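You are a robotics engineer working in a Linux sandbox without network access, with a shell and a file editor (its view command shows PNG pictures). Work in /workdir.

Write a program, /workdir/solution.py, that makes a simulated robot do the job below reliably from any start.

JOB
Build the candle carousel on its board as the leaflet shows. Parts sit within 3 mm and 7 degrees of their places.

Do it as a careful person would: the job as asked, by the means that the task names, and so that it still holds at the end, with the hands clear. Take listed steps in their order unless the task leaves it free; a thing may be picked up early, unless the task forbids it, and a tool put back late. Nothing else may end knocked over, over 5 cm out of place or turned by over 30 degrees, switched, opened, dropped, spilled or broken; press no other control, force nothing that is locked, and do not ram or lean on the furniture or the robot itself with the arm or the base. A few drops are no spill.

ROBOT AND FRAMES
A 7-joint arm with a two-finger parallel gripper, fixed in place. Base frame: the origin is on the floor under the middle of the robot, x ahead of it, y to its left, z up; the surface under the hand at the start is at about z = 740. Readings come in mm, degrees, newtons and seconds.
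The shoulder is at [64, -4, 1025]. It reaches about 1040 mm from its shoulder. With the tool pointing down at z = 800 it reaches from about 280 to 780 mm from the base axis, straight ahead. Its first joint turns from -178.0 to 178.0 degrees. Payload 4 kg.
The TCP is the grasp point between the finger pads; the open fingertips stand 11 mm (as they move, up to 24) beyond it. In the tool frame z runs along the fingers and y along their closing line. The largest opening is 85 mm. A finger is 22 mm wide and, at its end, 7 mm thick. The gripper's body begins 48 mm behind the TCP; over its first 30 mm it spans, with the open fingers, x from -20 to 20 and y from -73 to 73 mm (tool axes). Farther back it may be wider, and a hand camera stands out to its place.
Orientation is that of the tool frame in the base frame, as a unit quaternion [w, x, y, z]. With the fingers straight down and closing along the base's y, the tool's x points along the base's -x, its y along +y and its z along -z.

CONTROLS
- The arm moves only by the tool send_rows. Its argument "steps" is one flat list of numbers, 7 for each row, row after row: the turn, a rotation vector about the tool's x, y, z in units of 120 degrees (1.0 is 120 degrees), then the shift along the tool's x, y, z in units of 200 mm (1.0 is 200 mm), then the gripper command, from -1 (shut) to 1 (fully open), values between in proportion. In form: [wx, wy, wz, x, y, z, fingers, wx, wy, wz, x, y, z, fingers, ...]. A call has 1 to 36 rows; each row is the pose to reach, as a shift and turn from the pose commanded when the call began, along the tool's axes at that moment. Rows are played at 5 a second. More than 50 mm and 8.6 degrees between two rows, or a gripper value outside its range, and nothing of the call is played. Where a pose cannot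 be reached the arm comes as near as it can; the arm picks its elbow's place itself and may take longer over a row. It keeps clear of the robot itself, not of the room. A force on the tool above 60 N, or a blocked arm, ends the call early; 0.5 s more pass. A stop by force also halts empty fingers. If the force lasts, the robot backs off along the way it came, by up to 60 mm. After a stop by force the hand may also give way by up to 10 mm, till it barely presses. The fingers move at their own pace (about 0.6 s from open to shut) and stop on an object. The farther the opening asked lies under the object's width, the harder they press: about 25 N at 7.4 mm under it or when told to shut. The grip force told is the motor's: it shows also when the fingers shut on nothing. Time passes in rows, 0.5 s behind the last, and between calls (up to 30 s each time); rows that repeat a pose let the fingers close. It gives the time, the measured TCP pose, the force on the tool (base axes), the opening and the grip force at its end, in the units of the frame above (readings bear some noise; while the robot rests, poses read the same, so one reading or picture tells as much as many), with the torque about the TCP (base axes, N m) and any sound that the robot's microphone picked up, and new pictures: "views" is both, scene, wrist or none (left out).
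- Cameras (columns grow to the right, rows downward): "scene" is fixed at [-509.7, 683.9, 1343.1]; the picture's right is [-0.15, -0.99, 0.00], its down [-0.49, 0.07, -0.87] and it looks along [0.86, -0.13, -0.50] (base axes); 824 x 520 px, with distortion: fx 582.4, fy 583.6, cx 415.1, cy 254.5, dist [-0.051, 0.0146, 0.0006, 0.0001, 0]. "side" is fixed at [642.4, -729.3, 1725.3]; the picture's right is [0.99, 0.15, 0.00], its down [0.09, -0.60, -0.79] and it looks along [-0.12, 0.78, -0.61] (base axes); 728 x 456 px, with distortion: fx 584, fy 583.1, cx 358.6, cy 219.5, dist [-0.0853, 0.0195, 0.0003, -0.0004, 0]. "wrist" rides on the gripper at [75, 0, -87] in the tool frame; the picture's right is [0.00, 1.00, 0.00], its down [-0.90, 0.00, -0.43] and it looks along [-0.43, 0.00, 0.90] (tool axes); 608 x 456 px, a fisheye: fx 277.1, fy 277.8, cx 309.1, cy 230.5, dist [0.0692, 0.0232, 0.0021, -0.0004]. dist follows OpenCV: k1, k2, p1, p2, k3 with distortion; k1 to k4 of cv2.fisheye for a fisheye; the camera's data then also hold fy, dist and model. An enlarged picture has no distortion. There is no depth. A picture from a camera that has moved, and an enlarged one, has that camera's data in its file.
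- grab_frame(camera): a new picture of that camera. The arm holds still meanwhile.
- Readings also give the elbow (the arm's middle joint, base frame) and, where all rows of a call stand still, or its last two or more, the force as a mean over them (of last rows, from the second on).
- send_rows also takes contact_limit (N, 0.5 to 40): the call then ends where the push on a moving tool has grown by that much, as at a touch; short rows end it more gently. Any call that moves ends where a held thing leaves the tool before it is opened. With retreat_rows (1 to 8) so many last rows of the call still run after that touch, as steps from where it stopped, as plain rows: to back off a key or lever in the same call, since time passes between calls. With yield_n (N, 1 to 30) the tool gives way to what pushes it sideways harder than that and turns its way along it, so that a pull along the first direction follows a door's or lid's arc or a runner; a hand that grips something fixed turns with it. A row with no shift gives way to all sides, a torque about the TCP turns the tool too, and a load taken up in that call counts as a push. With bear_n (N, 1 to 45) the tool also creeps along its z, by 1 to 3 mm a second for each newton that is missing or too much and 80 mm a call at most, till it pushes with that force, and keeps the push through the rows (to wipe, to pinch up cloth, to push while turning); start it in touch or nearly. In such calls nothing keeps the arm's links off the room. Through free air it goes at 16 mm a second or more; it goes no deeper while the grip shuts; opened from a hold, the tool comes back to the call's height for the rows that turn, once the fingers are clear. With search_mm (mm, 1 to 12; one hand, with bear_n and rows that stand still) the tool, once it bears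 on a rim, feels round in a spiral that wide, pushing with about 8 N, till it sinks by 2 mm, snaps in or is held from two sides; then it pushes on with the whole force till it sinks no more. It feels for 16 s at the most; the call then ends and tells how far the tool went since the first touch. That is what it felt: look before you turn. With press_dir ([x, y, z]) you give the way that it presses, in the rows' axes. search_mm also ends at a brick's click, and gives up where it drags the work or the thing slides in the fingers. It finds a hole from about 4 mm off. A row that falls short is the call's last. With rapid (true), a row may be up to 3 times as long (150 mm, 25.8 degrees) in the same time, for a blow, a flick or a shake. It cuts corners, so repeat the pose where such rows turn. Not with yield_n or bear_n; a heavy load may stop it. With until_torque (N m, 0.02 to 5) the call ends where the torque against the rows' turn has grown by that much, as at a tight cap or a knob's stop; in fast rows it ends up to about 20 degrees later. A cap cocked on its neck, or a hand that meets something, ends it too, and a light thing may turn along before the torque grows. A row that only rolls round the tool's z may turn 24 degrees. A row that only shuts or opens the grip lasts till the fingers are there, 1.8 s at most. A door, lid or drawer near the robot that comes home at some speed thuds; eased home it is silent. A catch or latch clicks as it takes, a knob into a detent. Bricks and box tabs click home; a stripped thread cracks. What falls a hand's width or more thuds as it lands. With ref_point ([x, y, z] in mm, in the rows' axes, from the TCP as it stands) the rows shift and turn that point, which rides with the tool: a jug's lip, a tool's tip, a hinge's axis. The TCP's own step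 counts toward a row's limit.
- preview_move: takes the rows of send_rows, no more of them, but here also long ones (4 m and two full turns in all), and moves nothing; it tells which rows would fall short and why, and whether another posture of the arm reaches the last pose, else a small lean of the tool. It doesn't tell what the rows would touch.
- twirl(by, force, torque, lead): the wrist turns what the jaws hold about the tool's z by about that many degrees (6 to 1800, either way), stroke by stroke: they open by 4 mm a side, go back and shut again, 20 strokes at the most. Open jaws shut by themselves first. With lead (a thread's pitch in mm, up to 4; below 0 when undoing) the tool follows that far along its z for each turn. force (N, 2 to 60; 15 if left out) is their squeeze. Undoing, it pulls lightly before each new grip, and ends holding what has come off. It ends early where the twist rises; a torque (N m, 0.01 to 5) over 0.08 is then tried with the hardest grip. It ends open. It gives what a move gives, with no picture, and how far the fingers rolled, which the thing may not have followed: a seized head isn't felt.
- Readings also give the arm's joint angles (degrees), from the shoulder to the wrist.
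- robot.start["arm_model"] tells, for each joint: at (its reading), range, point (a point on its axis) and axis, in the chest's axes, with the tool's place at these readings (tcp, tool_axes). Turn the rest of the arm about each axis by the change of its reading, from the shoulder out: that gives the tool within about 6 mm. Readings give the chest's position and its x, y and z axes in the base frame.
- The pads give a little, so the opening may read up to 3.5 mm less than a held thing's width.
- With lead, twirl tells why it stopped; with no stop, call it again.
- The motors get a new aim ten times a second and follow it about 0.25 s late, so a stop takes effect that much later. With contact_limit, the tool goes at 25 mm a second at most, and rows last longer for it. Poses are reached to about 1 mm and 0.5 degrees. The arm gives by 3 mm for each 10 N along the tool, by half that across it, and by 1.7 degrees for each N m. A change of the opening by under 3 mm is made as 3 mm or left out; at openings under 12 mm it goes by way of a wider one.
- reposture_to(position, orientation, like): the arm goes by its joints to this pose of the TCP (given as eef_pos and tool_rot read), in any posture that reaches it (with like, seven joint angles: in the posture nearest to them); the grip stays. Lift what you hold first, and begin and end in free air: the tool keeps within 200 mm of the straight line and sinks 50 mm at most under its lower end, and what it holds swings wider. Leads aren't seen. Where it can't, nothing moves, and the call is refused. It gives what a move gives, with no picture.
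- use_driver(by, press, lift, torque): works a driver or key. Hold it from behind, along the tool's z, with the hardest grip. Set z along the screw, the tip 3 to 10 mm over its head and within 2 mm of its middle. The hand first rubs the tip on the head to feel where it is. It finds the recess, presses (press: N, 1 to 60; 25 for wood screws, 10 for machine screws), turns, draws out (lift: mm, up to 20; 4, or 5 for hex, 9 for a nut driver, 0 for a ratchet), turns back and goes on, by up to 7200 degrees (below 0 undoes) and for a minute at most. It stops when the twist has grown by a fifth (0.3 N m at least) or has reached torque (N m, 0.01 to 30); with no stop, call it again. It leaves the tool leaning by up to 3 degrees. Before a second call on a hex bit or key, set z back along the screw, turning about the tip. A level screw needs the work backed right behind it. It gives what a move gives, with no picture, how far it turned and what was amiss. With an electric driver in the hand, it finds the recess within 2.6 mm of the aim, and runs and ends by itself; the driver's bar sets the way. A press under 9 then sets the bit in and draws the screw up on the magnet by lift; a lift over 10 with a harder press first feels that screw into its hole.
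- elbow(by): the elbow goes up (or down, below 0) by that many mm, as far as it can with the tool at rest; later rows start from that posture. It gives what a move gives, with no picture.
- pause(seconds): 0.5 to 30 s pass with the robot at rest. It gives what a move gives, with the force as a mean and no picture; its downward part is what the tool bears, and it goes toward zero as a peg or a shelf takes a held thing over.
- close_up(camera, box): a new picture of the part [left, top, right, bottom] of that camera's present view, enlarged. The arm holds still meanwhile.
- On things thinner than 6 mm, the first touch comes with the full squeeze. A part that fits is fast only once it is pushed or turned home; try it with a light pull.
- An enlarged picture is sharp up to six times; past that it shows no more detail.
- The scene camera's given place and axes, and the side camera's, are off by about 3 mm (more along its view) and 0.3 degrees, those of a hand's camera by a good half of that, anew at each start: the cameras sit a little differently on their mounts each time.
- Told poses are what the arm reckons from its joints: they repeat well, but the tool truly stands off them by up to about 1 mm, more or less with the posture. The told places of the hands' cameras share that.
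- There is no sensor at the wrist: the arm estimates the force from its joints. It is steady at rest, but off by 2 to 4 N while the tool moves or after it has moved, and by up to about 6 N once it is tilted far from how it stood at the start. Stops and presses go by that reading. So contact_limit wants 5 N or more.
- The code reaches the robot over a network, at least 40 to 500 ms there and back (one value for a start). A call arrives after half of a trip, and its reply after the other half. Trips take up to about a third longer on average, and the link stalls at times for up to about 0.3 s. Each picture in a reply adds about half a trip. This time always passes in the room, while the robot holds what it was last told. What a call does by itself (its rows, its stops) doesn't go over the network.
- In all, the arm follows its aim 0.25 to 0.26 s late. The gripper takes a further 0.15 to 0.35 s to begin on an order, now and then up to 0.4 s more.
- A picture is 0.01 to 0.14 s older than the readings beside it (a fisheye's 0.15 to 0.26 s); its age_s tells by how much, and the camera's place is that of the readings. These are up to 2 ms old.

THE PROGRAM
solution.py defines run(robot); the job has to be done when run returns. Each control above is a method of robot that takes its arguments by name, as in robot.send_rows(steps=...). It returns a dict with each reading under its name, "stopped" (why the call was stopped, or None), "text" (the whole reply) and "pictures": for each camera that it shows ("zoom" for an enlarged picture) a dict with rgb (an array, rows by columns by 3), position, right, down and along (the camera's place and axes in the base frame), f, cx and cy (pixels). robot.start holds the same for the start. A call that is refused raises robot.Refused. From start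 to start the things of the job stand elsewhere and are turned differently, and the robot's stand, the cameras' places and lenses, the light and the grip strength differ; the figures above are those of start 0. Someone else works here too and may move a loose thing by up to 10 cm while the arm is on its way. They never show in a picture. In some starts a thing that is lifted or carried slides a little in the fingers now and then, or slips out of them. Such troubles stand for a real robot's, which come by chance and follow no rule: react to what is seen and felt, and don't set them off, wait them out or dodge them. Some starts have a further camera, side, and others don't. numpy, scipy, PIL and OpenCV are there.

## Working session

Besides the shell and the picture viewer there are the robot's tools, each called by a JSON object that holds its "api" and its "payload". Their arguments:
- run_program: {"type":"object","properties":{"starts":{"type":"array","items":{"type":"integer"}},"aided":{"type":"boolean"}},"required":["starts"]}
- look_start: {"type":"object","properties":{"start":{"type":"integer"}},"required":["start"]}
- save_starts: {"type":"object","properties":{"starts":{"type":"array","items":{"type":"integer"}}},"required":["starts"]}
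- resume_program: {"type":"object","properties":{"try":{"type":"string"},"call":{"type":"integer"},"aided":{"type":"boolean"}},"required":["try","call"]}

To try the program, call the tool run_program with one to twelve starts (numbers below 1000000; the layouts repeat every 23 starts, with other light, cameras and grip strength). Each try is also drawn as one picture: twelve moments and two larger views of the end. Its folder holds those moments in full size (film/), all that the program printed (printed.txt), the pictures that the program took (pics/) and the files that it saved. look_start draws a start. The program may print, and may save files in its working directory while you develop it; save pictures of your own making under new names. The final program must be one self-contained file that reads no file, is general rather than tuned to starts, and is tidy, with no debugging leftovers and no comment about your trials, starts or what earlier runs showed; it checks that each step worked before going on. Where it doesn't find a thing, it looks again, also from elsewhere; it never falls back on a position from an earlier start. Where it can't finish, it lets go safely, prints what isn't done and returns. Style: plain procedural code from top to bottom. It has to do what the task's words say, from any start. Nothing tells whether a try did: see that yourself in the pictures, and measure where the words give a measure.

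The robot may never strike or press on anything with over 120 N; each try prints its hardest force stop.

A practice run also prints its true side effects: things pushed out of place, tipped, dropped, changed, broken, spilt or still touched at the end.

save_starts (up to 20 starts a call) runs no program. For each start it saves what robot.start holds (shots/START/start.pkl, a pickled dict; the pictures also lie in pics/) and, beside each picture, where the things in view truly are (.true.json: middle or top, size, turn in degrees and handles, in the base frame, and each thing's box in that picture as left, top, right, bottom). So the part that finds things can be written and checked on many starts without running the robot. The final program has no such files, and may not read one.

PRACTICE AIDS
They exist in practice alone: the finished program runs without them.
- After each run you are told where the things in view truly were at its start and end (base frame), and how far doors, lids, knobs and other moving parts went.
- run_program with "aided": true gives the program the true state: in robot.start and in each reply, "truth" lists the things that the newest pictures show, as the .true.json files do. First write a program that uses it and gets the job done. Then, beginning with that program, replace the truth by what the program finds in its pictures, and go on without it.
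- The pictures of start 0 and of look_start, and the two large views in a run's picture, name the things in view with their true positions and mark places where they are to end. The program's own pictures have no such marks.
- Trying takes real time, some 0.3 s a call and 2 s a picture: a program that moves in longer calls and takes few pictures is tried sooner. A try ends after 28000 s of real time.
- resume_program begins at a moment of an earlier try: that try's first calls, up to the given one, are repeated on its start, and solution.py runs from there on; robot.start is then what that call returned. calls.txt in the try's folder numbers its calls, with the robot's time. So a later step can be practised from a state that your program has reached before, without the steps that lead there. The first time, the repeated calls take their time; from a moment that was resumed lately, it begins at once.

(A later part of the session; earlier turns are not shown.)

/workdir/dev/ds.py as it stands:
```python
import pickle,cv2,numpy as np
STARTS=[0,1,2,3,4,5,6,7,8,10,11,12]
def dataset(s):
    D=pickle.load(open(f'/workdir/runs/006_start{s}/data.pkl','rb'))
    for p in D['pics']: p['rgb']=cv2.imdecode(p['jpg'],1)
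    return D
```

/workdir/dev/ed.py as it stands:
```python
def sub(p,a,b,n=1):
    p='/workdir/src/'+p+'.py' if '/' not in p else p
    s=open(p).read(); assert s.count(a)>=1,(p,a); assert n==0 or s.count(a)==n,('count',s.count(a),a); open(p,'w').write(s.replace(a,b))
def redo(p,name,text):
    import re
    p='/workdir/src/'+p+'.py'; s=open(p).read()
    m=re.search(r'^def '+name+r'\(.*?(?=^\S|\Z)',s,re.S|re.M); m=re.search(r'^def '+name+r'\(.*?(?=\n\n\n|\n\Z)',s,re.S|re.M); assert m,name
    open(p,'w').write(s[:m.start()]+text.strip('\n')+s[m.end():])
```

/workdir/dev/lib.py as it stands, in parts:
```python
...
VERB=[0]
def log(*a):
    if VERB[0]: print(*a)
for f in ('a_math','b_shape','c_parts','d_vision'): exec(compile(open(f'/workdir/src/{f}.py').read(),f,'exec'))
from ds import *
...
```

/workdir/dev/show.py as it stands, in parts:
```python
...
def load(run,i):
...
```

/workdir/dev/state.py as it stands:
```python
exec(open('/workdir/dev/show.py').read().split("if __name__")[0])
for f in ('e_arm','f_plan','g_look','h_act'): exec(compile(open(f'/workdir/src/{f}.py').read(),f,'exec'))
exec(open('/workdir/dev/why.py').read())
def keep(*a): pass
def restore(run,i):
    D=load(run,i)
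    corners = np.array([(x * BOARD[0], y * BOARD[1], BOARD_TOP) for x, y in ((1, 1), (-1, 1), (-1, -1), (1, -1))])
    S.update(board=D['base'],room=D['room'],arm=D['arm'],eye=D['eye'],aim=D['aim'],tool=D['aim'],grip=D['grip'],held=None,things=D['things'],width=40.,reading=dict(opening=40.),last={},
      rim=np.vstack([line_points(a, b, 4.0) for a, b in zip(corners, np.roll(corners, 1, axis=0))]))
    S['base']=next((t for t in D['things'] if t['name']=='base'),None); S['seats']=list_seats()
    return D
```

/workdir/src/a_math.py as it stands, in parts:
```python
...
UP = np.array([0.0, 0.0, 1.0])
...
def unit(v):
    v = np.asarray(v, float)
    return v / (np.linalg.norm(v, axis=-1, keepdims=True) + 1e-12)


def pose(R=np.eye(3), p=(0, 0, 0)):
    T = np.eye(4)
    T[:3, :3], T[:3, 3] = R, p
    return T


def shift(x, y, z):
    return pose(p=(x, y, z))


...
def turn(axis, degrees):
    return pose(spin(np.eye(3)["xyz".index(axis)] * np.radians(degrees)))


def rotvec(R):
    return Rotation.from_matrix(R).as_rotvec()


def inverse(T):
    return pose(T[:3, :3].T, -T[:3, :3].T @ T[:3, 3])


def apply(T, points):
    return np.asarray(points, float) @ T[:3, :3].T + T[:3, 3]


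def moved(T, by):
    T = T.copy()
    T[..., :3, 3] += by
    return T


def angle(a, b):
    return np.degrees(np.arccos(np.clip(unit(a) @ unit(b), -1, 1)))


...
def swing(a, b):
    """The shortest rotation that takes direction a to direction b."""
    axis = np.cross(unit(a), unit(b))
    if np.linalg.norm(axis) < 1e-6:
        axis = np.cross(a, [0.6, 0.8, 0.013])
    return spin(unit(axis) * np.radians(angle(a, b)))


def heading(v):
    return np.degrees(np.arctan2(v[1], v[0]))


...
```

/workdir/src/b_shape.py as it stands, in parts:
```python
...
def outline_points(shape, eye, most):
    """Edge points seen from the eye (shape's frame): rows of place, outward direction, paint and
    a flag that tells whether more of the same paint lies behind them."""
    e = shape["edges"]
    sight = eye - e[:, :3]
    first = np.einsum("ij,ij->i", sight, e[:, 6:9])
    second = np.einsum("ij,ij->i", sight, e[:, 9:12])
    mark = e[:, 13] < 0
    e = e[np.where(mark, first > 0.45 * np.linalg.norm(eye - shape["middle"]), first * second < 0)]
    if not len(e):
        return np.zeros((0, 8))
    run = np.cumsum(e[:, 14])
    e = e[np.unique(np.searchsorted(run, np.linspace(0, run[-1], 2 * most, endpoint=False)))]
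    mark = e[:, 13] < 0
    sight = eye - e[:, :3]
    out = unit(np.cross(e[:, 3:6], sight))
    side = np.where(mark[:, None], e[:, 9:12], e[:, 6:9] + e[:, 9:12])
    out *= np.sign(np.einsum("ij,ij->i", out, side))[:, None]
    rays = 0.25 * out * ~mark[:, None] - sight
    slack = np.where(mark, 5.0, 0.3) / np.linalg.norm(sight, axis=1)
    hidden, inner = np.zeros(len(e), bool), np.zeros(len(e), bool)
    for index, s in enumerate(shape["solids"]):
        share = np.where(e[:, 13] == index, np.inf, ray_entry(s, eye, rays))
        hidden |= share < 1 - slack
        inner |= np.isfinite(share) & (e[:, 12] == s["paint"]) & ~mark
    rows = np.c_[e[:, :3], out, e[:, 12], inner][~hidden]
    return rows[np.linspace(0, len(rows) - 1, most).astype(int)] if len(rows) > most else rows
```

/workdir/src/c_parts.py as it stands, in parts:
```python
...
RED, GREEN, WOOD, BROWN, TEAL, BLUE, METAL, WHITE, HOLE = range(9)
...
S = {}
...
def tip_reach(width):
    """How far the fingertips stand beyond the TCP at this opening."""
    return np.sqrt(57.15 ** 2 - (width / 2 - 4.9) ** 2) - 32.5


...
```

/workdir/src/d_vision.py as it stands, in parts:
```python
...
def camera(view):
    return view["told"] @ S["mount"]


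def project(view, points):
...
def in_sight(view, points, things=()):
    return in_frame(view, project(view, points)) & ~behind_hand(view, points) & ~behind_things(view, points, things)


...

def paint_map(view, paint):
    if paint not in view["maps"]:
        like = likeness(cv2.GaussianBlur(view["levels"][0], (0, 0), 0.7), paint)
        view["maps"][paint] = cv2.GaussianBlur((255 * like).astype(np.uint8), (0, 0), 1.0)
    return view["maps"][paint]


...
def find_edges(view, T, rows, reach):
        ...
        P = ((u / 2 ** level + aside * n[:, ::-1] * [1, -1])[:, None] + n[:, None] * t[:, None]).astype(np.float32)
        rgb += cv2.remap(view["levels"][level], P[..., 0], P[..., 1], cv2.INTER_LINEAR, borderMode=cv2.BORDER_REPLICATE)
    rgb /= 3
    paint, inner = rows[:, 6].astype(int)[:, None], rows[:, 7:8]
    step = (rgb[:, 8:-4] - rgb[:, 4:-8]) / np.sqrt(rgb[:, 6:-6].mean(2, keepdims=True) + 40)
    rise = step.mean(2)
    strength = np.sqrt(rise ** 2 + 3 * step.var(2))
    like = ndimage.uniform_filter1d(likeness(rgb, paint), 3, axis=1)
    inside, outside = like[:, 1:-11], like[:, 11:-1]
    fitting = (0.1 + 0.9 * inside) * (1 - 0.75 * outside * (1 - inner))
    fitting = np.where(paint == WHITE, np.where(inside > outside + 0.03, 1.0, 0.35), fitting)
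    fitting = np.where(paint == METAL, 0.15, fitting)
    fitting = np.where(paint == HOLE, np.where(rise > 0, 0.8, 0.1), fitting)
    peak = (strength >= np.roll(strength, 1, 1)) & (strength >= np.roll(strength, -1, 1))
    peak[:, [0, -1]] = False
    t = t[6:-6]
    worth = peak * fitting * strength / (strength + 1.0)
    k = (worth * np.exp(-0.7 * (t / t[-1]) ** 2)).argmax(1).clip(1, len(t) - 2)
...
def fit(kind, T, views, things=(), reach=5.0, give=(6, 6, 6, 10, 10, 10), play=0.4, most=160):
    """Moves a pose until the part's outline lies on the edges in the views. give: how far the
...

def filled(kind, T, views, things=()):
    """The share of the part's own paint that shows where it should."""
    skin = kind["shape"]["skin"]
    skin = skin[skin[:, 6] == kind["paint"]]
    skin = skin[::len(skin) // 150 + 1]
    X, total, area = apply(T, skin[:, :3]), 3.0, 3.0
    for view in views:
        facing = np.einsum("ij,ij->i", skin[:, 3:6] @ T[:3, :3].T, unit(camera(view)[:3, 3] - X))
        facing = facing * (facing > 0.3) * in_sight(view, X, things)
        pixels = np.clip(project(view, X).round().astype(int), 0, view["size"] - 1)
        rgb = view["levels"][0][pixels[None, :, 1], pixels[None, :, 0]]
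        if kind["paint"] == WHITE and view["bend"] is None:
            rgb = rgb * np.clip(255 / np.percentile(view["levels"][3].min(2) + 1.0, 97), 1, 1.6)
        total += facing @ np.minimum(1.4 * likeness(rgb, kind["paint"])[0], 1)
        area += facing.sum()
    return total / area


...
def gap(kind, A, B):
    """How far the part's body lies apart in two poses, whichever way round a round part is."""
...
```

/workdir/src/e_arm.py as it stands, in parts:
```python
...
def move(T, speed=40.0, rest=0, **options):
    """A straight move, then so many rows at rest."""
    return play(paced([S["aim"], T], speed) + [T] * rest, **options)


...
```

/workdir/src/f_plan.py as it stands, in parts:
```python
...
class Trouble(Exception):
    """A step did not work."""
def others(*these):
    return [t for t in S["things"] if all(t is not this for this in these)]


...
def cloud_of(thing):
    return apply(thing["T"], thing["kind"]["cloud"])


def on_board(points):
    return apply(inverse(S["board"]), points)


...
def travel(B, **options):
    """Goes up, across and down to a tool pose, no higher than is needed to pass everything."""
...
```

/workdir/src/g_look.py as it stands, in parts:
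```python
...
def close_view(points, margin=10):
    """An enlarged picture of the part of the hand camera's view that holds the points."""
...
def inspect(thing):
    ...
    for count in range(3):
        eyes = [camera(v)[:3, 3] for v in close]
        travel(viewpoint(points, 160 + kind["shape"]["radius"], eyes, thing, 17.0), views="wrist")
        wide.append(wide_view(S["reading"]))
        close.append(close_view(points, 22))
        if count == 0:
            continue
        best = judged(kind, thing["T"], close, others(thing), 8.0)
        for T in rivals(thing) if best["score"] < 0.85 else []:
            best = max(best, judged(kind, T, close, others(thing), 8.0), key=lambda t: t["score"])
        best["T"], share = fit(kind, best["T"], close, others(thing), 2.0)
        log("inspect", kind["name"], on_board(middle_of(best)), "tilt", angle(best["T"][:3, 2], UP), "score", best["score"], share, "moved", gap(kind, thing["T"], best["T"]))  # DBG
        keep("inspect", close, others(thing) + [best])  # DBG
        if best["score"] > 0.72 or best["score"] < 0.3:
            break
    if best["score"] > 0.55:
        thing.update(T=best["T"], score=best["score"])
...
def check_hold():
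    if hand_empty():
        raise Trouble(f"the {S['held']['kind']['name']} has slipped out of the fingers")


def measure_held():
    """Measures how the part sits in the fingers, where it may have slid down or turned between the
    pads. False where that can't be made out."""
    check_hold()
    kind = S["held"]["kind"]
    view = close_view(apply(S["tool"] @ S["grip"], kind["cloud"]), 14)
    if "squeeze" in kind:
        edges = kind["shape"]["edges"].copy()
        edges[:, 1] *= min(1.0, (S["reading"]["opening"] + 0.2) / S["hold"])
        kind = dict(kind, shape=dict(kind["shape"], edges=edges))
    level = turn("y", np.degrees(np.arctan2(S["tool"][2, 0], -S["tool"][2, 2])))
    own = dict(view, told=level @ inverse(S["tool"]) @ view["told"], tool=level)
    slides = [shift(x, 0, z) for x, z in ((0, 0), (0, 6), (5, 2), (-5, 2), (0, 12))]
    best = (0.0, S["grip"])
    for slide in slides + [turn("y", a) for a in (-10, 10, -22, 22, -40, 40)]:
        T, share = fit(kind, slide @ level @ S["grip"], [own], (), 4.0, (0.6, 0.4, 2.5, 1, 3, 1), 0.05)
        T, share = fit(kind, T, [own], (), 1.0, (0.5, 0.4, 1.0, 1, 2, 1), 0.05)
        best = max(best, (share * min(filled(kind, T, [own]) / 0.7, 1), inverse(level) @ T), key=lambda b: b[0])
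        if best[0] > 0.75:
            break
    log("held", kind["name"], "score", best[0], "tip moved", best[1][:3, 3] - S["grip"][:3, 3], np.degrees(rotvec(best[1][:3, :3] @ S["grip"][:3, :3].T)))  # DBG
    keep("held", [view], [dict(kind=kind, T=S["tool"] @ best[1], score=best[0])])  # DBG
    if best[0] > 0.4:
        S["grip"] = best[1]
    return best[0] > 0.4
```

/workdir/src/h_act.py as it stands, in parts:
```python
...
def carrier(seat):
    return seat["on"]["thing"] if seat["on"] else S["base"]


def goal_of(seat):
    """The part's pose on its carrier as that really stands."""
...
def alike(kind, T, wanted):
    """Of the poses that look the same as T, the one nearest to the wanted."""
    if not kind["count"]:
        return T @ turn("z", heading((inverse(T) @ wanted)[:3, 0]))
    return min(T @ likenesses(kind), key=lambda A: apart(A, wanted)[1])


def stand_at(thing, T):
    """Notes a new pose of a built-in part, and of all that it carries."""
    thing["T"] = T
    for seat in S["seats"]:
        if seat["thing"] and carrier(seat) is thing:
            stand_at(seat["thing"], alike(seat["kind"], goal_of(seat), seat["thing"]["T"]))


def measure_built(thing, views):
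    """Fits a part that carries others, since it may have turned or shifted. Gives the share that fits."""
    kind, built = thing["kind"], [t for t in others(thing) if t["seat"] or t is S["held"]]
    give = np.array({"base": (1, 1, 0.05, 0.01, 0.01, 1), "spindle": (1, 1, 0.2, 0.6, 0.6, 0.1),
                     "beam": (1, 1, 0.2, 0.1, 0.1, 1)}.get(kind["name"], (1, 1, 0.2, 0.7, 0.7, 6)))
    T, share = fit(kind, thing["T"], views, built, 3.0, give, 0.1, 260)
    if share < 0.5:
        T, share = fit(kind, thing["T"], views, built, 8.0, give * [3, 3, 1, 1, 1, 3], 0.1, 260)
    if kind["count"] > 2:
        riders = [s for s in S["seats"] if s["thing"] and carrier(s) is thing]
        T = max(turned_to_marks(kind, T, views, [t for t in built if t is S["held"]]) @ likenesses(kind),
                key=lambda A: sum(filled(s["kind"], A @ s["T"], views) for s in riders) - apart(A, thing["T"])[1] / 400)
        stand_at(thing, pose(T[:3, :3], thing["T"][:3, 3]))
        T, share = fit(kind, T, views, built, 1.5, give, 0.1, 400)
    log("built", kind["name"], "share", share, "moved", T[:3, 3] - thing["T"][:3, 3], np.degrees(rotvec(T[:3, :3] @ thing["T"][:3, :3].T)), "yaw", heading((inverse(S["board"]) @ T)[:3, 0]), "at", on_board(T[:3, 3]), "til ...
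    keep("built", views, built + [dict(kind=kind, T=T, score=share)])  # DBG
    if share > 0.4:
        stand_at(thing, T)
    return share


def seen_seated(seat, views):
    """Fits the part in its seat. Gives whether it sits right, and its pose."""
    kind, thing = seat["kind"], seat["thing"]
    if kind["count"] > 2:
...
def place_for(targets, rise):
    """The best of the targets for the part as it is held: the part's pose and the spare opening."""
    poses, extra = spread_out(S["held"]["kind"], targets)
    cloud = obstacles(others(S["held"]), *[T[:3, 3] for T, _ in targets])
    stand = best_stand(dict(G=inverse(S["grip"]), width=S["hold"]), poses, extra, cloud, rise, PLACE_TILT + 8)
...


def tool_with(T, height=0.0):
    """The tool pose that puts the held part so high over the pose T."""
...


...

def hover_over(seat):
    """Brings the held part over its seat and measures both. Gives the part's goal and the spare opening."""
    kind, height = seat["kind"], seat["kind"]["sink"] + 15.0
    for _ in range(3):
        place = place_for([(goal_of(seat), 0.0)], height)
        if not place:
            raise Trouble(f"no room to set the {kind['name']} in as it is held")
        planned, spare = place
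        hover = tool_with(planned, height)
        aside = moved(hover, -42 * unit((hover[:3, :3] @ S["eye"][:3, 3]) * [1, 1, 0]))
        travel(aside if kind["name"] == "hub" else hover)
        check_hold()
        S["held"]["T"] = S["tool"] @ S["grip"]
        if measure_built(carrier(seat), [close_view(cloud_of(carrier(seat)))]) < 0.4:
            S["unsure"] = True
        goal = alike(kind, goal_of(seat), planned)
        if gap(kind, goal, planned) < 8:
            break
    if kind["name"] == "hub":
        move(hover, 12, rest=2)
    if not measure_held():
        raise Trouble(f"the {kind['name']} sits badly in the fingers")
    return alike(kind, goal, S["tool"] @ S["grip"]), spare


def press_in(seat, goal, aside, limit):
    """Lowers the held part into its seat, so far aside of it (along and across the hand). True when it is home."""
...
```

View /workdir/v/s.png

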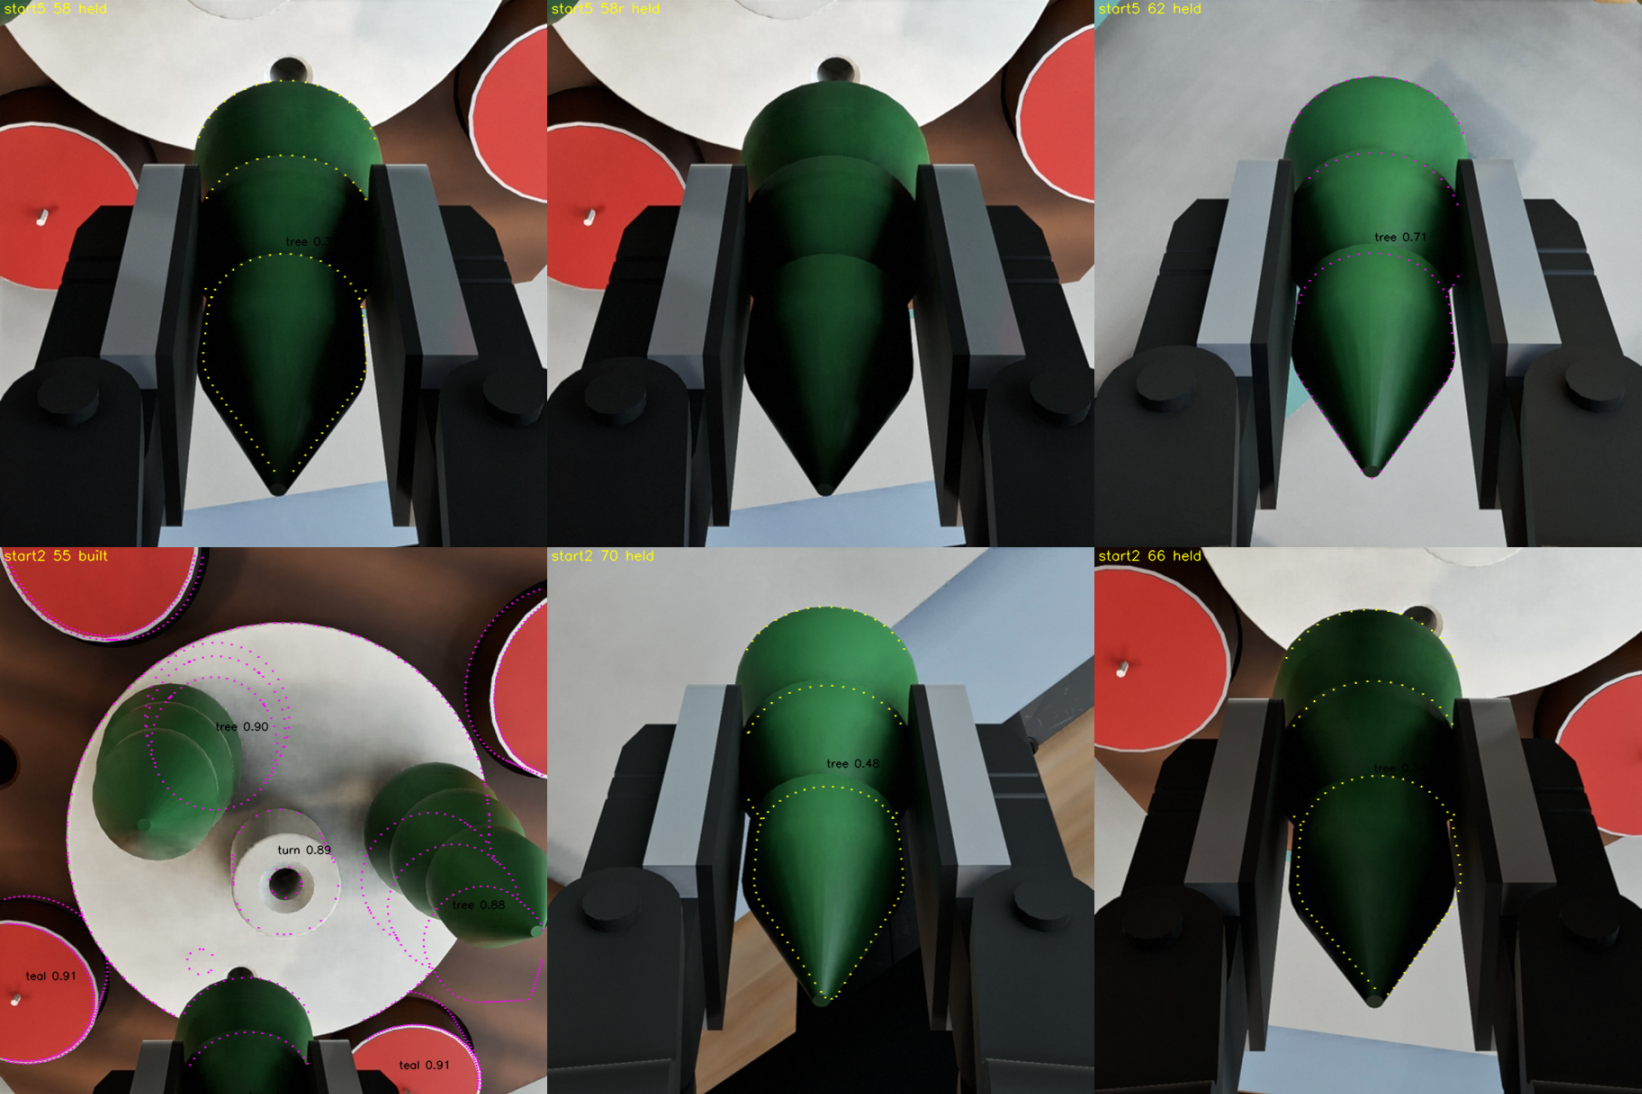

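```bash
cd /workdir && dev/lg 009_start5 | grep -B12 "TROUBLE the tealight"; for s in 0 2 5 7; do dev/lg 009_start$s | grep "insert tea\|seated tea" | awk '{printf "%s ", $0; if (/seated/) print ""}' | sed 's/insert tealight//; s/seated tealight//' | head -4; done
```

```text
seated tealight score 0.93 off 0.15 [0.13 -0.05 -0.06] tilt 0.31 yaw -0.07 #20
=== seat tealight go 1 t 190.4 cpu 39.7
inspect tealight [-366.03 -178.75 -14.64] tilt 24.35 score 0.91 0.93 moved 2.89 #21
plan tealight 1.54 (0.71, 0.58, 0.25) spare 10.0 tilts 24.35 0.02 tcp in part [-0. 0. 32.91]
last look tealight painted 0.91 share 0.91 moved 0.47 #22
held tealight score 0.8 tip moved [-0.31 0.98 -0.05] [0.27 -1.11 0. ] #23
built base share 0.89 moved [-0.29 -0.27 0. ] [0. -0. -0.05] yaw -0.04 at [0.28 0.09 -0. ] tilt 0.02 #24
held tealight score 0.51 tip moved [-5.03 -0.52 5.76] [-0.43 -5.89 -0.02] #25
insert tealight (0.0, 0.0) height -2.59 force [-2.2, 1.8, 3.5] side [-0.75 0.39]
seated tealight score 0.56 off 0.66 [0.8 1.43 -0.41] tilt 7.72 yaw -0.31 #26
seated tealight score 0.93 off 3.74 [2.45 3.42 3.07] tilt 11.71 yaw -0.48 #27
seated tealight score 0.94 off 3.9 [2.53 3.62 3.2 ] tilt 12.29 yaw -0.47 #28
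TROUBLE the tealight does not sit right
 (0.0, 0.0) height -0.9 force [1.5, -0.9, 5.1] side [0.24 0.11]  score 0.93 off 0.29 [-0.09 -0.07 0.25] tilt 0.58 yaw 0.04 #8 
 (0.0, 0.0) height -0.47 force [-1.1, 0.0, 4.8] side [0.16 0.96]  score 0.93 off 0.66 [-0.37 0.41 0.08] tilt 0.67 yaw 0.01 #14 
 (0.0, 0.0) height -0.84 force [0.1, -0.6, 4.2] side [0.51 -0.14]  score 0.93 off 0.62 [0.49 -0.36 0.15] tilt 0.42 yaw 0.06 #20 
 (0.0, 0.0) height -1.99 force [1.6, -0.5, 4.8] side [0.22 0.04]  score 0.93 off 0.12 [0.11 0. 0.11] tilt 0.39 yaw 0.03 #8 
 (0.0, 0.0) height -0.84 force [-1.6, -2.4, 5.7] side [0.28 0.49]  score 0.93 off 0.34 [-0.1 -0.3 0.18] tilt 0.39 yaw 0.03 #14 
 (0.0, 0.0) height -2.13 force [-0.7, -0.4, 6.8] side [0.61 0.61]  score 0.93 off 0.81 [0.31 0.7 0.12] tilt 0.46 yaw 0.02 #26 
 (0.0, 0.0) height -2.94 force [0.8, -0.2, 3.3] side [0.57 0.26]  score 0.92 off 0.38 [0.03 -0.36 0.21] tilt 0.32 yaw -0.01 #32 
 (0.0, 0.0) height -1.06 force [-1.7, 0.6, 7.5] side [0.2 -0.71]  score 0.93 off 0.38 [0.04 -0.39 0.09] tilt 0.17 yaw 0.01 #8 
 (0.0, 0.0) height -1.31 force [-1.2, 0.8, 5.2] side [0.2 -0.47]  score 0.93 off 0.46 [0.47 0.07 0.09] tilt 0.33 yaw 0.01 #14 
 (0.0, 0.0) height -1.98 force [-1.0, 0.5, 5.1] side [0.22 -0.38]  score 0.93 off 0.15 [0.13 -0.05 -0.06] tilt 0.31 yaw -0.07 #20 
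 (0.0, 0.0) height -2.59 force [-2.2, 1.8, 3.5] side [-0.75 0.39]  score 0.56 off 0.66 [0.8 1.43 -0.41] tilt 7.72 yaw -0.31 #26 
 (0.0, 0.0) height -0.4 force [-0.8, -2.4, 6.2] side [0.64 -0.15]  score 0.93 off 0.78 [0.53 0.49 0. ] tilt 0.41 yaw -0.02 #8 
 (0.0, 0.0) height -1.07 force [-1.2, -3.6, 6.8] side [0.78 0.51]  score 0.93 off 0.46 [0.15 0.33 0.14] tilt 0.52 yaw 0.03 #14 
 (0.0, 0.0) height -0.26 force [-2.1, -3.7, 7.5] side [0.35 0.21]  score 0.93 off 0.49 [0.16 0.21 0.36] tilt 0.48 yaw 0.01 #24 
 (0.0, 0.0) height -0.43 force [-2.2, -3.7, 7.2] side [0.34 0.17]  score 0.93 off 0.32 [0.06 -0.23 0.25] tilt 0.33 yaw -0.01 #36 
```

```bash
cd /workdir && python dev/show.py 009_start5 23 25 25r 27 c=4 f=0.75; grep -B3 "^held tealight score 0.[58][ 1]" runs/009_start5/log.txt | grep ^reading | cut -c1-90
```

```text
reading 211.4 [267.6 327.  807.9] [-0.5, 0.2, -1.3] 37.4 5.9 [86.0, 32.1, 13.3, 126.7, 47.
```

View /workdir/v/s.png

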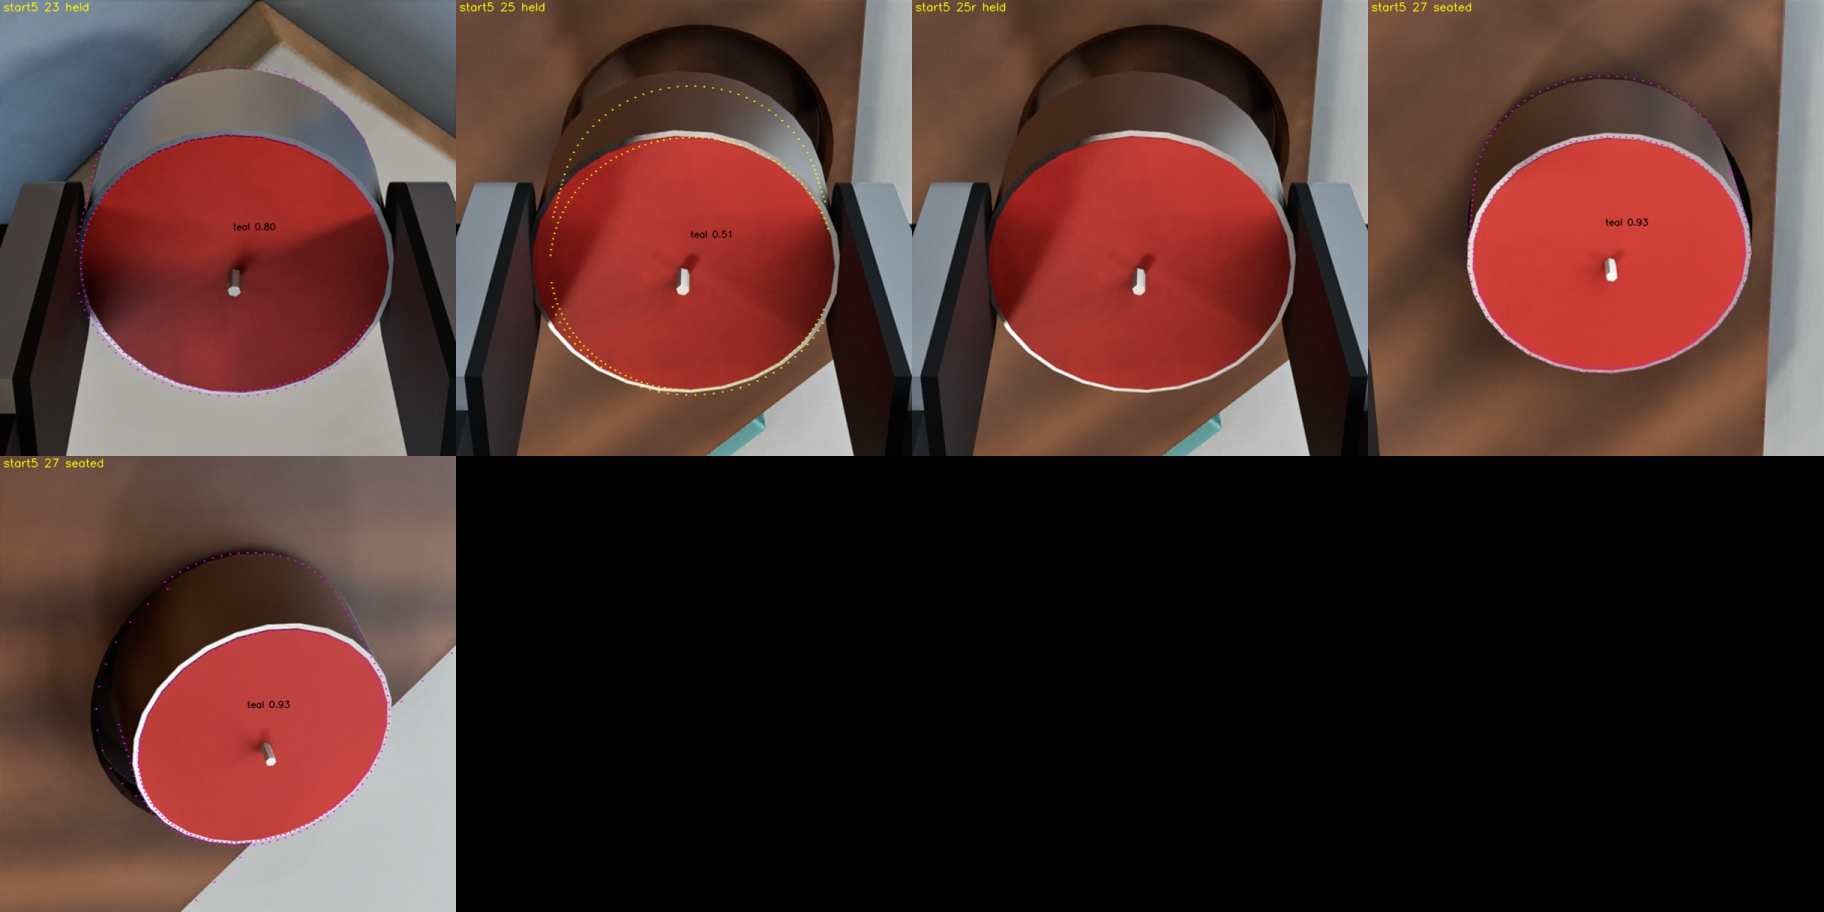

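```bash
cd /workdir && python - <<'E'
exec(open('/workdir/dev/ed.py').read())
sub('b_shape','''    e = e[np.where(mark, first > 0.45 * np.linalg.norm(eye - shape["middle"]), first * second < 0)]''',
'''    steep = np.where(e[:, 12] == RED, 0.1, 0.45) * np.linalg.norm(eye - shape["middle"])
    e = e[np.where(mark, first > steep, first * second < 0)]''')
sub('d_vision','''def paint_map(view, paint):''','''def darkness(rgb):
    """1 where colours are too dark to tell their paint, 0 where they are not."""
    return np.clip((34 - rgb.max(-1)) / 14, 0, 1)


def paint_map(view, paint):''')
sub('d_vision','''    inside, outside = like[:, 1:-11], like[:, 11:-1]
''','''    inside, outside = np.maximum(like, 0.7 * darkness(rgb))[:, 1:-11], like[:, 11:-1]
''')
sub('d_vision','''        rgb = view["levels"][0][pixels[None, :, 1], pixels[None, :, 0]]
''','''        rgb = view["levels"][0][pixels[None, :, 1], pixels[None, :, 0]].astype(np.float32)
        facing = facing * (1 - 0.85 * darkness(rgb)[0])
''')
redo('d_vision','turned_to_marks','''
def turned_to_marks(kind, T, views, things=(), angles=None):
    """The turn about its own axis, of all or of the given angles, at which a part's holes lie on the darkest spots."""
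    edges = kind["shape"]["edges"]
    rims = edges[(edges[:, 12] == HOLE) & (edges[:, 6:9] @ T[2, :3] > 0.5)]
    if not len(rims):
        return T
    inside, outside = rims[:, :3] - 1.5 * rims[:, 9:12], rims[:, :3] + 2.5 * rims[:, 9:12]
    if angles is None:
        angles = np.arange(-180 / kind["count"], 180 / kind["count"], 3 if kind["round"] else 45)
    turns, scores = [T @ turn("z", a) for a in angles], -np.abs(angles) / 100
    for view in views:
        light = np.log(view["levels"][0].max(2) + 20.0)
        points = np.array([[apply(A, ring) for ring in (inside, outside)] for A in turns])
        seen = in_sight(view, points.reshape(-1, 3), things).reshape(len(turns), 2, -1).all(1)
        p = np.clip(project(view, points).round().astype(int), 0, view["size"] - 1)
        values = light[p[..., 1], p[..., 0]]
        scores += (np.clip(values[:, 1] - values[:, 0], -0.6, 0.6) * seen).sum(1)
    return turns[scores.argmax()]
''')
redo('g_look','rivals','''
def rivals(thing, views):
    """Poses that a part's pose is easily mistaken for."""
    kind, T = thing["kind"], thing["T"]
    if kind["name"] == "tealight":
        top = apply(T, [0, 0, 18])
        sights = [unit(camera(v)[:3, 3] - top) for v in views]
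        ups = [2 * (T[:3, 2] @ d) * d - T[:3, 2] for d in sights] + [UP]
        return [pose(swing(UP, up), top - 18 * up) for up in ups]
    about = shift(*kind["shape"]["middle"])
    turns = {"vane": [turn("x", a) for a in range(40, 360, 40)], "post": [turn("x", 180)]}.get(kind["name"], [])
    return [T @ about @ R @ inverse(about) for R in turns]
''')
sub('g_look','for T in rivals(thing) if best["score"] < 0.85 else []:','for T in rivals(best if best["score"] > 0.3 else thing, close) if best["score"] < 0.85 else []:')
sub('g_look','''    slides = [shift(x, 0, z) for x, z in ((0, 0), (0, 6), (5, 2), (-5, 2), (0, 12))]
    best = (0.0, S["grip"])
    for slide in slides + [turn("y", a) for a in (-10, 10, -22, 22, -40, 40)]:
        T, share = fit(kind, slide @ level @ S["grip"], [own], (), 4.0, (0.6, 0.4, 2.5, 1, 3, 1), 0.05)
        T, share = fit(kind, T, [own], (), 1.0, (0.5, 0.4, 1.0, 1, 2, 1), 0.05)
        best = max(best, (share * min(filled(kind, T, [own]) / 0.7, 1), inverse(level) @ T), key=lambda b: b[0])
        if best[0] > 0.75:
            break
''','''    pads = shift(0, 0, tip_reach(S["hold"]) - 6)
    slides = [shift(x, 0, z) @ level for x, z in ((0, 0), (0, 0), (0, 6), (5, 2), (-5, 2), (0, 12))]
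    slides += [level @ pads @ turn("y", a) @ inverse(pads) for a in (-10, 10, -22, 22, -40, 40)]
    best = (0.0, S["grip"])
    for k, slide in enumerate(slides):
        reach, give = (4.0, (0.6, 1, 2.5, 1, 3, 1)) if k else (2.5, (0.15, 1, 1.5, 0.3, 0.3, 0.3))
        T, share = fit(kind, slide @ S["grip"], [own], (), reach, give, 0.05)
        T, share = fit(kind, T, [own], (), 0.9, (0.4, 0.4, 0.8, 1, 1.5, 1), 0.05)
        score = share * min(filled(kind, T, [own]) / 0.7, 1) - 0.08 * (k > 0)
        best = max(best, (score, inverse(level) @ T, k), key=lambda b: b[0])
        if best[0] > 0.72:
            break
''')
sub('g_look','log("held", kind["name"], "score", best[0],','log("held", kind["name"], "score", best[0], best[2:],')
redo('h_act','measure_built','''
def measure_built(thing, views):
    """Fits a part that carries others, since it may have turned or shifted. Gives the share that fits."""
    kind, built = thing["kind"], [t for t in others(thing) if t["seat"] or t is S["held"]]
    riders = [s for s in S["seats"] if s["thing"] and carrier(s) is thing]
    give = np.array({"base": (1, 1, 0.5, 0.01, 0.01, 1), "spindle": (1, 1, 0.7, 0.6, 0.6, 0.1),
                     "beam": (1, 1, 0.7, 0.1, 0.1, 1)}.get(kind["name"], (1, 1, 0.7, 0.7, 0.7, 0.01)))
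    if kind["count"] > 2 and riders:
        fixed = [t for t in built if all(t is not s["thing"] for s in riders)]
        angles = np.arange(-180, 180, 3)
        shown = [sum(filled(s["kind"], thing["T"] @ turn("z", a) @ s["T"], views, fixed, 0.3) for s in riders) for a in angles]
        stand_at(thing, thing["T"] @ turn("z", angles[np.argmax(shown - np.abs(angles) / 3000)]))
    T, share = fit(kind, thing["T"], views, built, 3.0, give, 0.1, 260)
    if share < 0.5:
        T, share = fit(kind, thing["T"], views, built, 8.0, give * [3, 3, 1, 1, 1, 3], 0.1, 260)
    if kind["count"] > 2:
        T = turned_to_marks(kind, T, views, built, np.arange(-8.0, 9.0) if riders else None)
        T, share = fit(kind, T, views, built, 1.2, (*give[:5], 2), 0.1, 400)
    log("built", kind["name"], "share", share, "moved", T[:3, 3] - thing["T"][:3, 3], np.degrees(rotvec(T[:3, :3] @ thing["T"][:3, :3].T)), "yaw", heading((inverse(S["board"]) @ T)[:3, 0]), "at", on_board(T[:3, 3]), "tilt", angle(T[:3, 2], UP))  # DBG
    keep("built", views, built + [dict(kind=kind, T=T, score=share)])  # DBG
    if share > 0.4:
        stand_at(thing, T)
    return share
''')
sub('d_vision','''def filled(kind, T, views, things=()):
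    """The share of the part's own paint that shows where it should."""''','''def filled(kind, T, views, things=(), unseen=1.0):
    """The share of the part's own paint that shows where it should; unseen where the views don't tell."""''')
sub('d_vision','X, total, area = apply(T, skin[:, :3]), 3.0, 3.0','X, total, area = apply(T, skin[:, :3]), 3.0 * unseen, 3.0')
redo('h_act','hover_over','''
def hover_over(seat):
    """Brings the held part over its seat and measures both. Gives the part's goal and the spare opening."""
    kind = seat["kind"]
    height = kind["sink"] + {"tree": 36.0, "vane": 24.0}.get(kind["name"], 15.0)
    for _ in range(3):
        place = place_for([(goal_of(seat), 0.0)], height)
        if not place:
            raise Trouble(f"no room to set the {kind['name']} in as it is held")
        planned, spare = place
        hover = tool_with(planned, height)
        aside = moved(hover, -42 * unit((hover[:3, :3] @ S["eye"][:3, 3]) * [1, 1, 0]))
        travel(aside if kind["name"] == "hub" else hover)
        check_hold()
        S["held"]["T"] = S["tool"] @ S["grip"]
        if measure_built(carrier(seat), [close_view(cloud_of(carrier(seat)), 16)]) < 0.4:
            S["unsure"] = True
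        goal = alike(kind, goal_of(seat), planned)
        if gap(kind, goal, planned) < 8:
            break
    if kind["name"] == "hub":
        move(hover, 12, rest=2)
    if not measure_held():
        raise Trouble(f"the {kind['name']} sits badly in the fingers")
    return alike(kind, goal, S["tool"] @ S["grip"]), spare
''')
E
cat > dev/t_held.py <<'E'
# offline re-run of measure_held on kept views: t_held.py name run...
exec(open('/workdir/dev/state.py').read())
W=dict(tealight=37.8,tree=22.6,turntable=20,post=17,beam=24,spindle=8,hub=18,vane=10)
for run in sys.argv[2:]:
    run,_,ids=run.partition(':')
    for f in sorted(glob.glob(f'runs/{run}/keep/*_held.pkl')):
        i=int(f.split('/')[-1][:3])
        if ids and str(i) not in ids.split(','): continue
        if pickle.load(open(f,'rb'))['things'][0]['name']!=sys.argv[1]: continue
        D=restore(run,i); v=D['views'][0]; t=D['things'][0]
        S['held']=t; S['tool']=v['tool']; close_view=lambda *a:v; VERB[0]=1
        S['reading']=dict(opening=v['opening'],grasp_force=20); S['hold']=W[t['name']]
        print(run[4:],i,'was',round(t['score'],2),end=' '); measure_held()
E
sed -i 's/if VERB\[0\]: print(\*a)/if VERB[0]: print(*[round(float(x),2) if isinstance(x,(float,np.floating)) else x for x in a])/' dev/lib.py
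python dev/t_held.py tree 009_start2 009_start5 009_start7;  python dev/t_held.py tealight 009_start2:17,19 009_start5:23,25 009_start7:27,29
```

```text
start2 42 was 0.74 held tree score 0.83 (0,) tip moved [ 0.03 -0.49 -0.06] [-0.    0.1   0.01]
start2 44 was 0.63 held tree score 0.8 (0,) tip moved [-0.45  1.21 -0.25] [ 0.07 -0.09 -0.07]
start2 48 was 0.38 held tree score 0.93 (0,) tip moved [-0.31 -0.39  0.09] [-0.14 -0.48  0.  ]
start2 50 was 0.5 held tree score 0.93 (0,) tip moved [ 0.19 -0.37  0.97] [-0.2   0.13  0.  ]
start2 54 was 0.6 held tree score 0.89 (0,) tip moved [-0.54 -0.43 -0.52] [ 0.82 -0.7   0.  ]
start2 58 was 0.37 held tree score 0.88 (0,) tip moved [ 0.25 -0.64  0.62] [-0.12  0.27 -0.  ]
start2 59 was 0.75 held tree score 0.9 (0,) tip moved [0.37 0.77 0.72] [-0.05  0.42 -0.  ]
start2 62 was 0.58 held tree score 0.93 (0,) tip moved [-0.31  0.03 -0.08] [ 0.59 -0.47 -0.  ]
start2 66 was 0.34 held tree score 0.84 (0,) tip moved [ 0.02 -1.02 -0.16] [-0.15 -0.03 -0.  ]
start2 67 was 0.6 held tree score 0.89 (0,) tip moved [-0.06  0.25  0.37] [ 0.06 -0.14 -0.  ]
start2 70 was 0.48 held tree score 0.94 (0,) tip moved [ 0.06  0.47 -0.24] [-0.6   0.02  0.  ]
start2 73 was 0.37 held tree score 0.6 (0,) tip moved [-0.09 -0.54 -0.14] [-0.07 -0.12  0.  ]
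start5 44 was 0.7 held tree score 0.87 (0,) tip moved [-0.01  0.51 -0.42] [-0.02  0.12  0.03]
start5 46 was 0.58 held tree score 0.71 (0,) tip moved [-1.22  0.47 -0.98] [ 0.03 -0.16 -0.02]
start5 50 was 0.46 held tree score 0.83 (0,) tip moved [-0.18 -0.19 -0.28] [-0.5  -0.3   0.14]
start5 52 was 0.55 held tree score 0.81 (0,) tip moved [ 0.03  1.   -0.72] [-0.44  0.2   0.11]
start5 56 was 0.51 held tree score 0.92 (0,) tip moved [ 0.36 -0.15  0.24] [-1.09  0.36  0.01]
start5 58 was 0.31 held tree score 0.82 (1,) tip moved [ 0.94  0.94 -1.37] [-1.38  1.09  0.02]
start5 59 was 0.7 held tree score 0.8 (1,) tip moved [ 0.91  0.28 -1.46] [-1.21  1.07  0.01]
start5 62 was 0.71 held tree score 0.93 (0,) tip moved [ 0.35 -0.51  0.4 ] [-0.8   0.36  0.01]
start5 64 was 0.37 held tree score 0.92 (0,) tip moved [0.44 0.88 0.55] [-0.07  0.43 -0.01]
start5 65 was 0.7 held tree score 0.93 (0,) tip moved [-0.04  0.32 -0.05] [ 0.02 -0.15 -0.  ]
start5 68 was 0.56 held tree score 0.88 (0,) tip moved [-0.33 -0.18 -0.36] [-1.18 -0.46  0.  ]
start5 70 was 0.39 held tree score 0.85 (1,) tip moved [ 1.72  0.84 -1.03] [-1.73  2.11  0.  ]
start7 46 was 0.73 held tree score 0.85 (0,) tip moved [-0.19  0.18  0.82] [-0.19  0.01  0.31]
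start7 47 was 0.71 held tree score 0.83 (0,) tip moved [ 0.14  0.69 -0.18] [ 0.04  0.06 -0.1 ]
start7 50 was 0.76 held tree score 0.85 (0,) tip moved [-0.42 -0.39  0.04] [-0.23 -0.04  0.22]
start7 52 was 0.39 held tree score 0.77 (0,) tip moved [-1.75  2.09 -1.4 ] [ 0.04 -0.27 -0.04]
start2 17 was 0.2 held tealight score 0.89 (0,) tip moved [-0.05  0.21 -0.09] [-0.22  0.08  0.13]
start2 19 was 0.22 held tealight score 0.69 (0,) tip moved [-0.36 -0.61 -0.63] [-0.24  0.3   0.14]
start5 23 was 0.8 held tealight score 0.9 (0,) tip moved [-0.16  1.28 -0.23] [-0.44 -0.87 -0.01]
start5 25 was 0.51 held tealight score 0.73 (0,) tip moved [ 0.   -1.43  0.77] [-0.15 -0.62 -0.01]
start7 27 was 0.17 held tealight score 0.9 (0,) tip moved [-0.04 -0.07 -0.36] [ 0.09 -0.04 -0.05]
start7 29 was 0.24 held tealight score 0.9 (0,) tip moved [ 0.07 -0.03  0.19] [ 0.12 -0.16 -0.06]
```

```bash
cd /workdir && cat > /tmp/t.py <<'E'
exec(open('/workdir/dev/state.py').read())
for run in ('009_start7','009_start5'):
    out=[]
    for f in sorted(glob.glob(f'runs/{run}/keep/*_held.pkl')):
        D=pickle.load(open(f,'rb')); v=D['views'][0]
        d=inverse(v['tool'])@v['told']@inverse(D['eye'])
        out.append(f"{f.split('/')[-1][:3]} {d[:3,3].round(1)} {np.degrees(np.linalg.norm(rotvec(d[:3,:3]))):.2f}")
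    print(' | '.join(out))
E
python /tmp/t.py; grep -B8 "kept 52" runs/009_start7/log.txt | cut -c1-200; python - <<'E'
import json,glob
f=sorted(glob.glob('/workdir/runs/009_start7/pics/*.json'))[-1]; print(open(f).read()[:600])
E
```

```text
005 [-2.3  0.1 -0.3] 0.11 | 007 [-2.1  1.7 -0.2] 0.08 | 011 [-2.1  0.5 -0.5] 0.06 | 013 [-1.8  1.8 -0.4] 0.09 | 021 [-2.4  0.6  0.1] 0.14 | 023 [-2.1  1.6 -0.5] 0.48 | 027 [-2.4  0.5 -0.1] 0.13 | 029 [-2.2  0.6  0.4] 0.16 | 030 [-2.5  1.1  0.1] 0.20 | 033 [-2.3  0.2  0.2] 0.10 | 035 [-1.8  1.2 -0.7] 0.20 | 039 [-2.   1.8 -0.1] 0.18 | 041 [-2.1  0.1 -0.6] 0.11 | 046 [-1.7  1.1 -0.5] 0.04 | 047 [-1.6  1.7 -0.6] 0.16 | 050 [0.  0.  0.7] 0.12 | 052 [-1.8  2.1 -0.4] 0.11
005 [ 1.6 -0.5 -0.3] 0.18 | 007 [ 1.3 -1.4  0. ] 0.15 | 011 [ 1.7 -0.1  0. ] 0.10 | 013 [ 1.8 -0.   0.1] 0.08 | 017 [ 1.7 -1.  -0.2] 0.23 | 019 [ 1.5 -1.2 -0.4] 0.11 | 023 [0.2 0.6 0.2] 0.10 | 025 [ 1.4 -1.4 -0.1] 0.15 | 031 [ 1.8 -1.2 -0.2] 0.19 | 033 [ 1.6 -0.6 -0.3] 0.16 | 037 [ 1.7 -1.   0.1] 0.19 | 039 [ 1.3 -1.1 -0.3] 0.15 | 044 [ 1.7 -0.3  0.7] 0.16 | 046 [ 0.5  0.3 -0.1] 0.11 | 050 [ 1.7 -1.2 -0.3] 0.26 | 052 [ 1.5 -0.3 -0.2] 0.15 | 056 [ 1.4 -1.4  0. ] 0.19 | 058 [ 1.4 -1.   0.1] 0.14 | 059 [ 1.3 -1.5  0.1] 0.14 | 062 [ 1.2 -1.6  0.2] 0.21 | 064 [ 1.9 -0.8  0. ] 0.28 | 065 [ 1.3 -1.3  0.1] 0.12 | 068 [ 1.1 -1.5 -0. ] 0.10 | 070 [ 1.5 -1.2  0.1] 0.22
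reading 412.5 [496.8 308.8 845.2] [0.5, -0.3, -0.8] 22.4 43.2 [27.0, 59.8, 26.8, 68.8, -56.1, 93.8, -34.2] None []
   aim error [ 0.6  0.  -0.1] 0.22 13 {}
reading 413.7 [496.6 308.8 845.3] [0.0, -1.0, -0.1] 22.4 43.0 [24.3, 58.9, 20.9, 68.7, -52.3, 91.0, -36.1] None ['out of reach, approached as far as the arm can: row 1']
reading 414.7 [496.5 308.8 845. ] [0.1, -0.7, 0.1] 22.4 42.6 [24.3, 58.9, 20.9, 68.7, -52.3, 91.1, -36.1] None []
   aim error [ 0.3  0.  -0.3] 0.22 2 {}
built turntable share 0.96 moved [ 0.61 -0.72  0.04] [-0.03 -0.01 -1.84] yaw 26.97 at [ 1.24  0.24 -9.96] tilt 0.14
   kept 51 built
held tree score 0.39 tip moved [-3.43 -0.16  2.84] [ 0.48  0.9  -0.48]
   kept 52 held
{"position": [577.0, 226.8, 854.0], "right": [-0.7054, -0.7088, -0.0054], "down": [-0.2364, 0.228, 0.9445], "along": [-0.6683, 0.6675, -0.3284], "f": 766.7, "cx": 310.8, "cy": 100.3, "age_s": 0.192}
```

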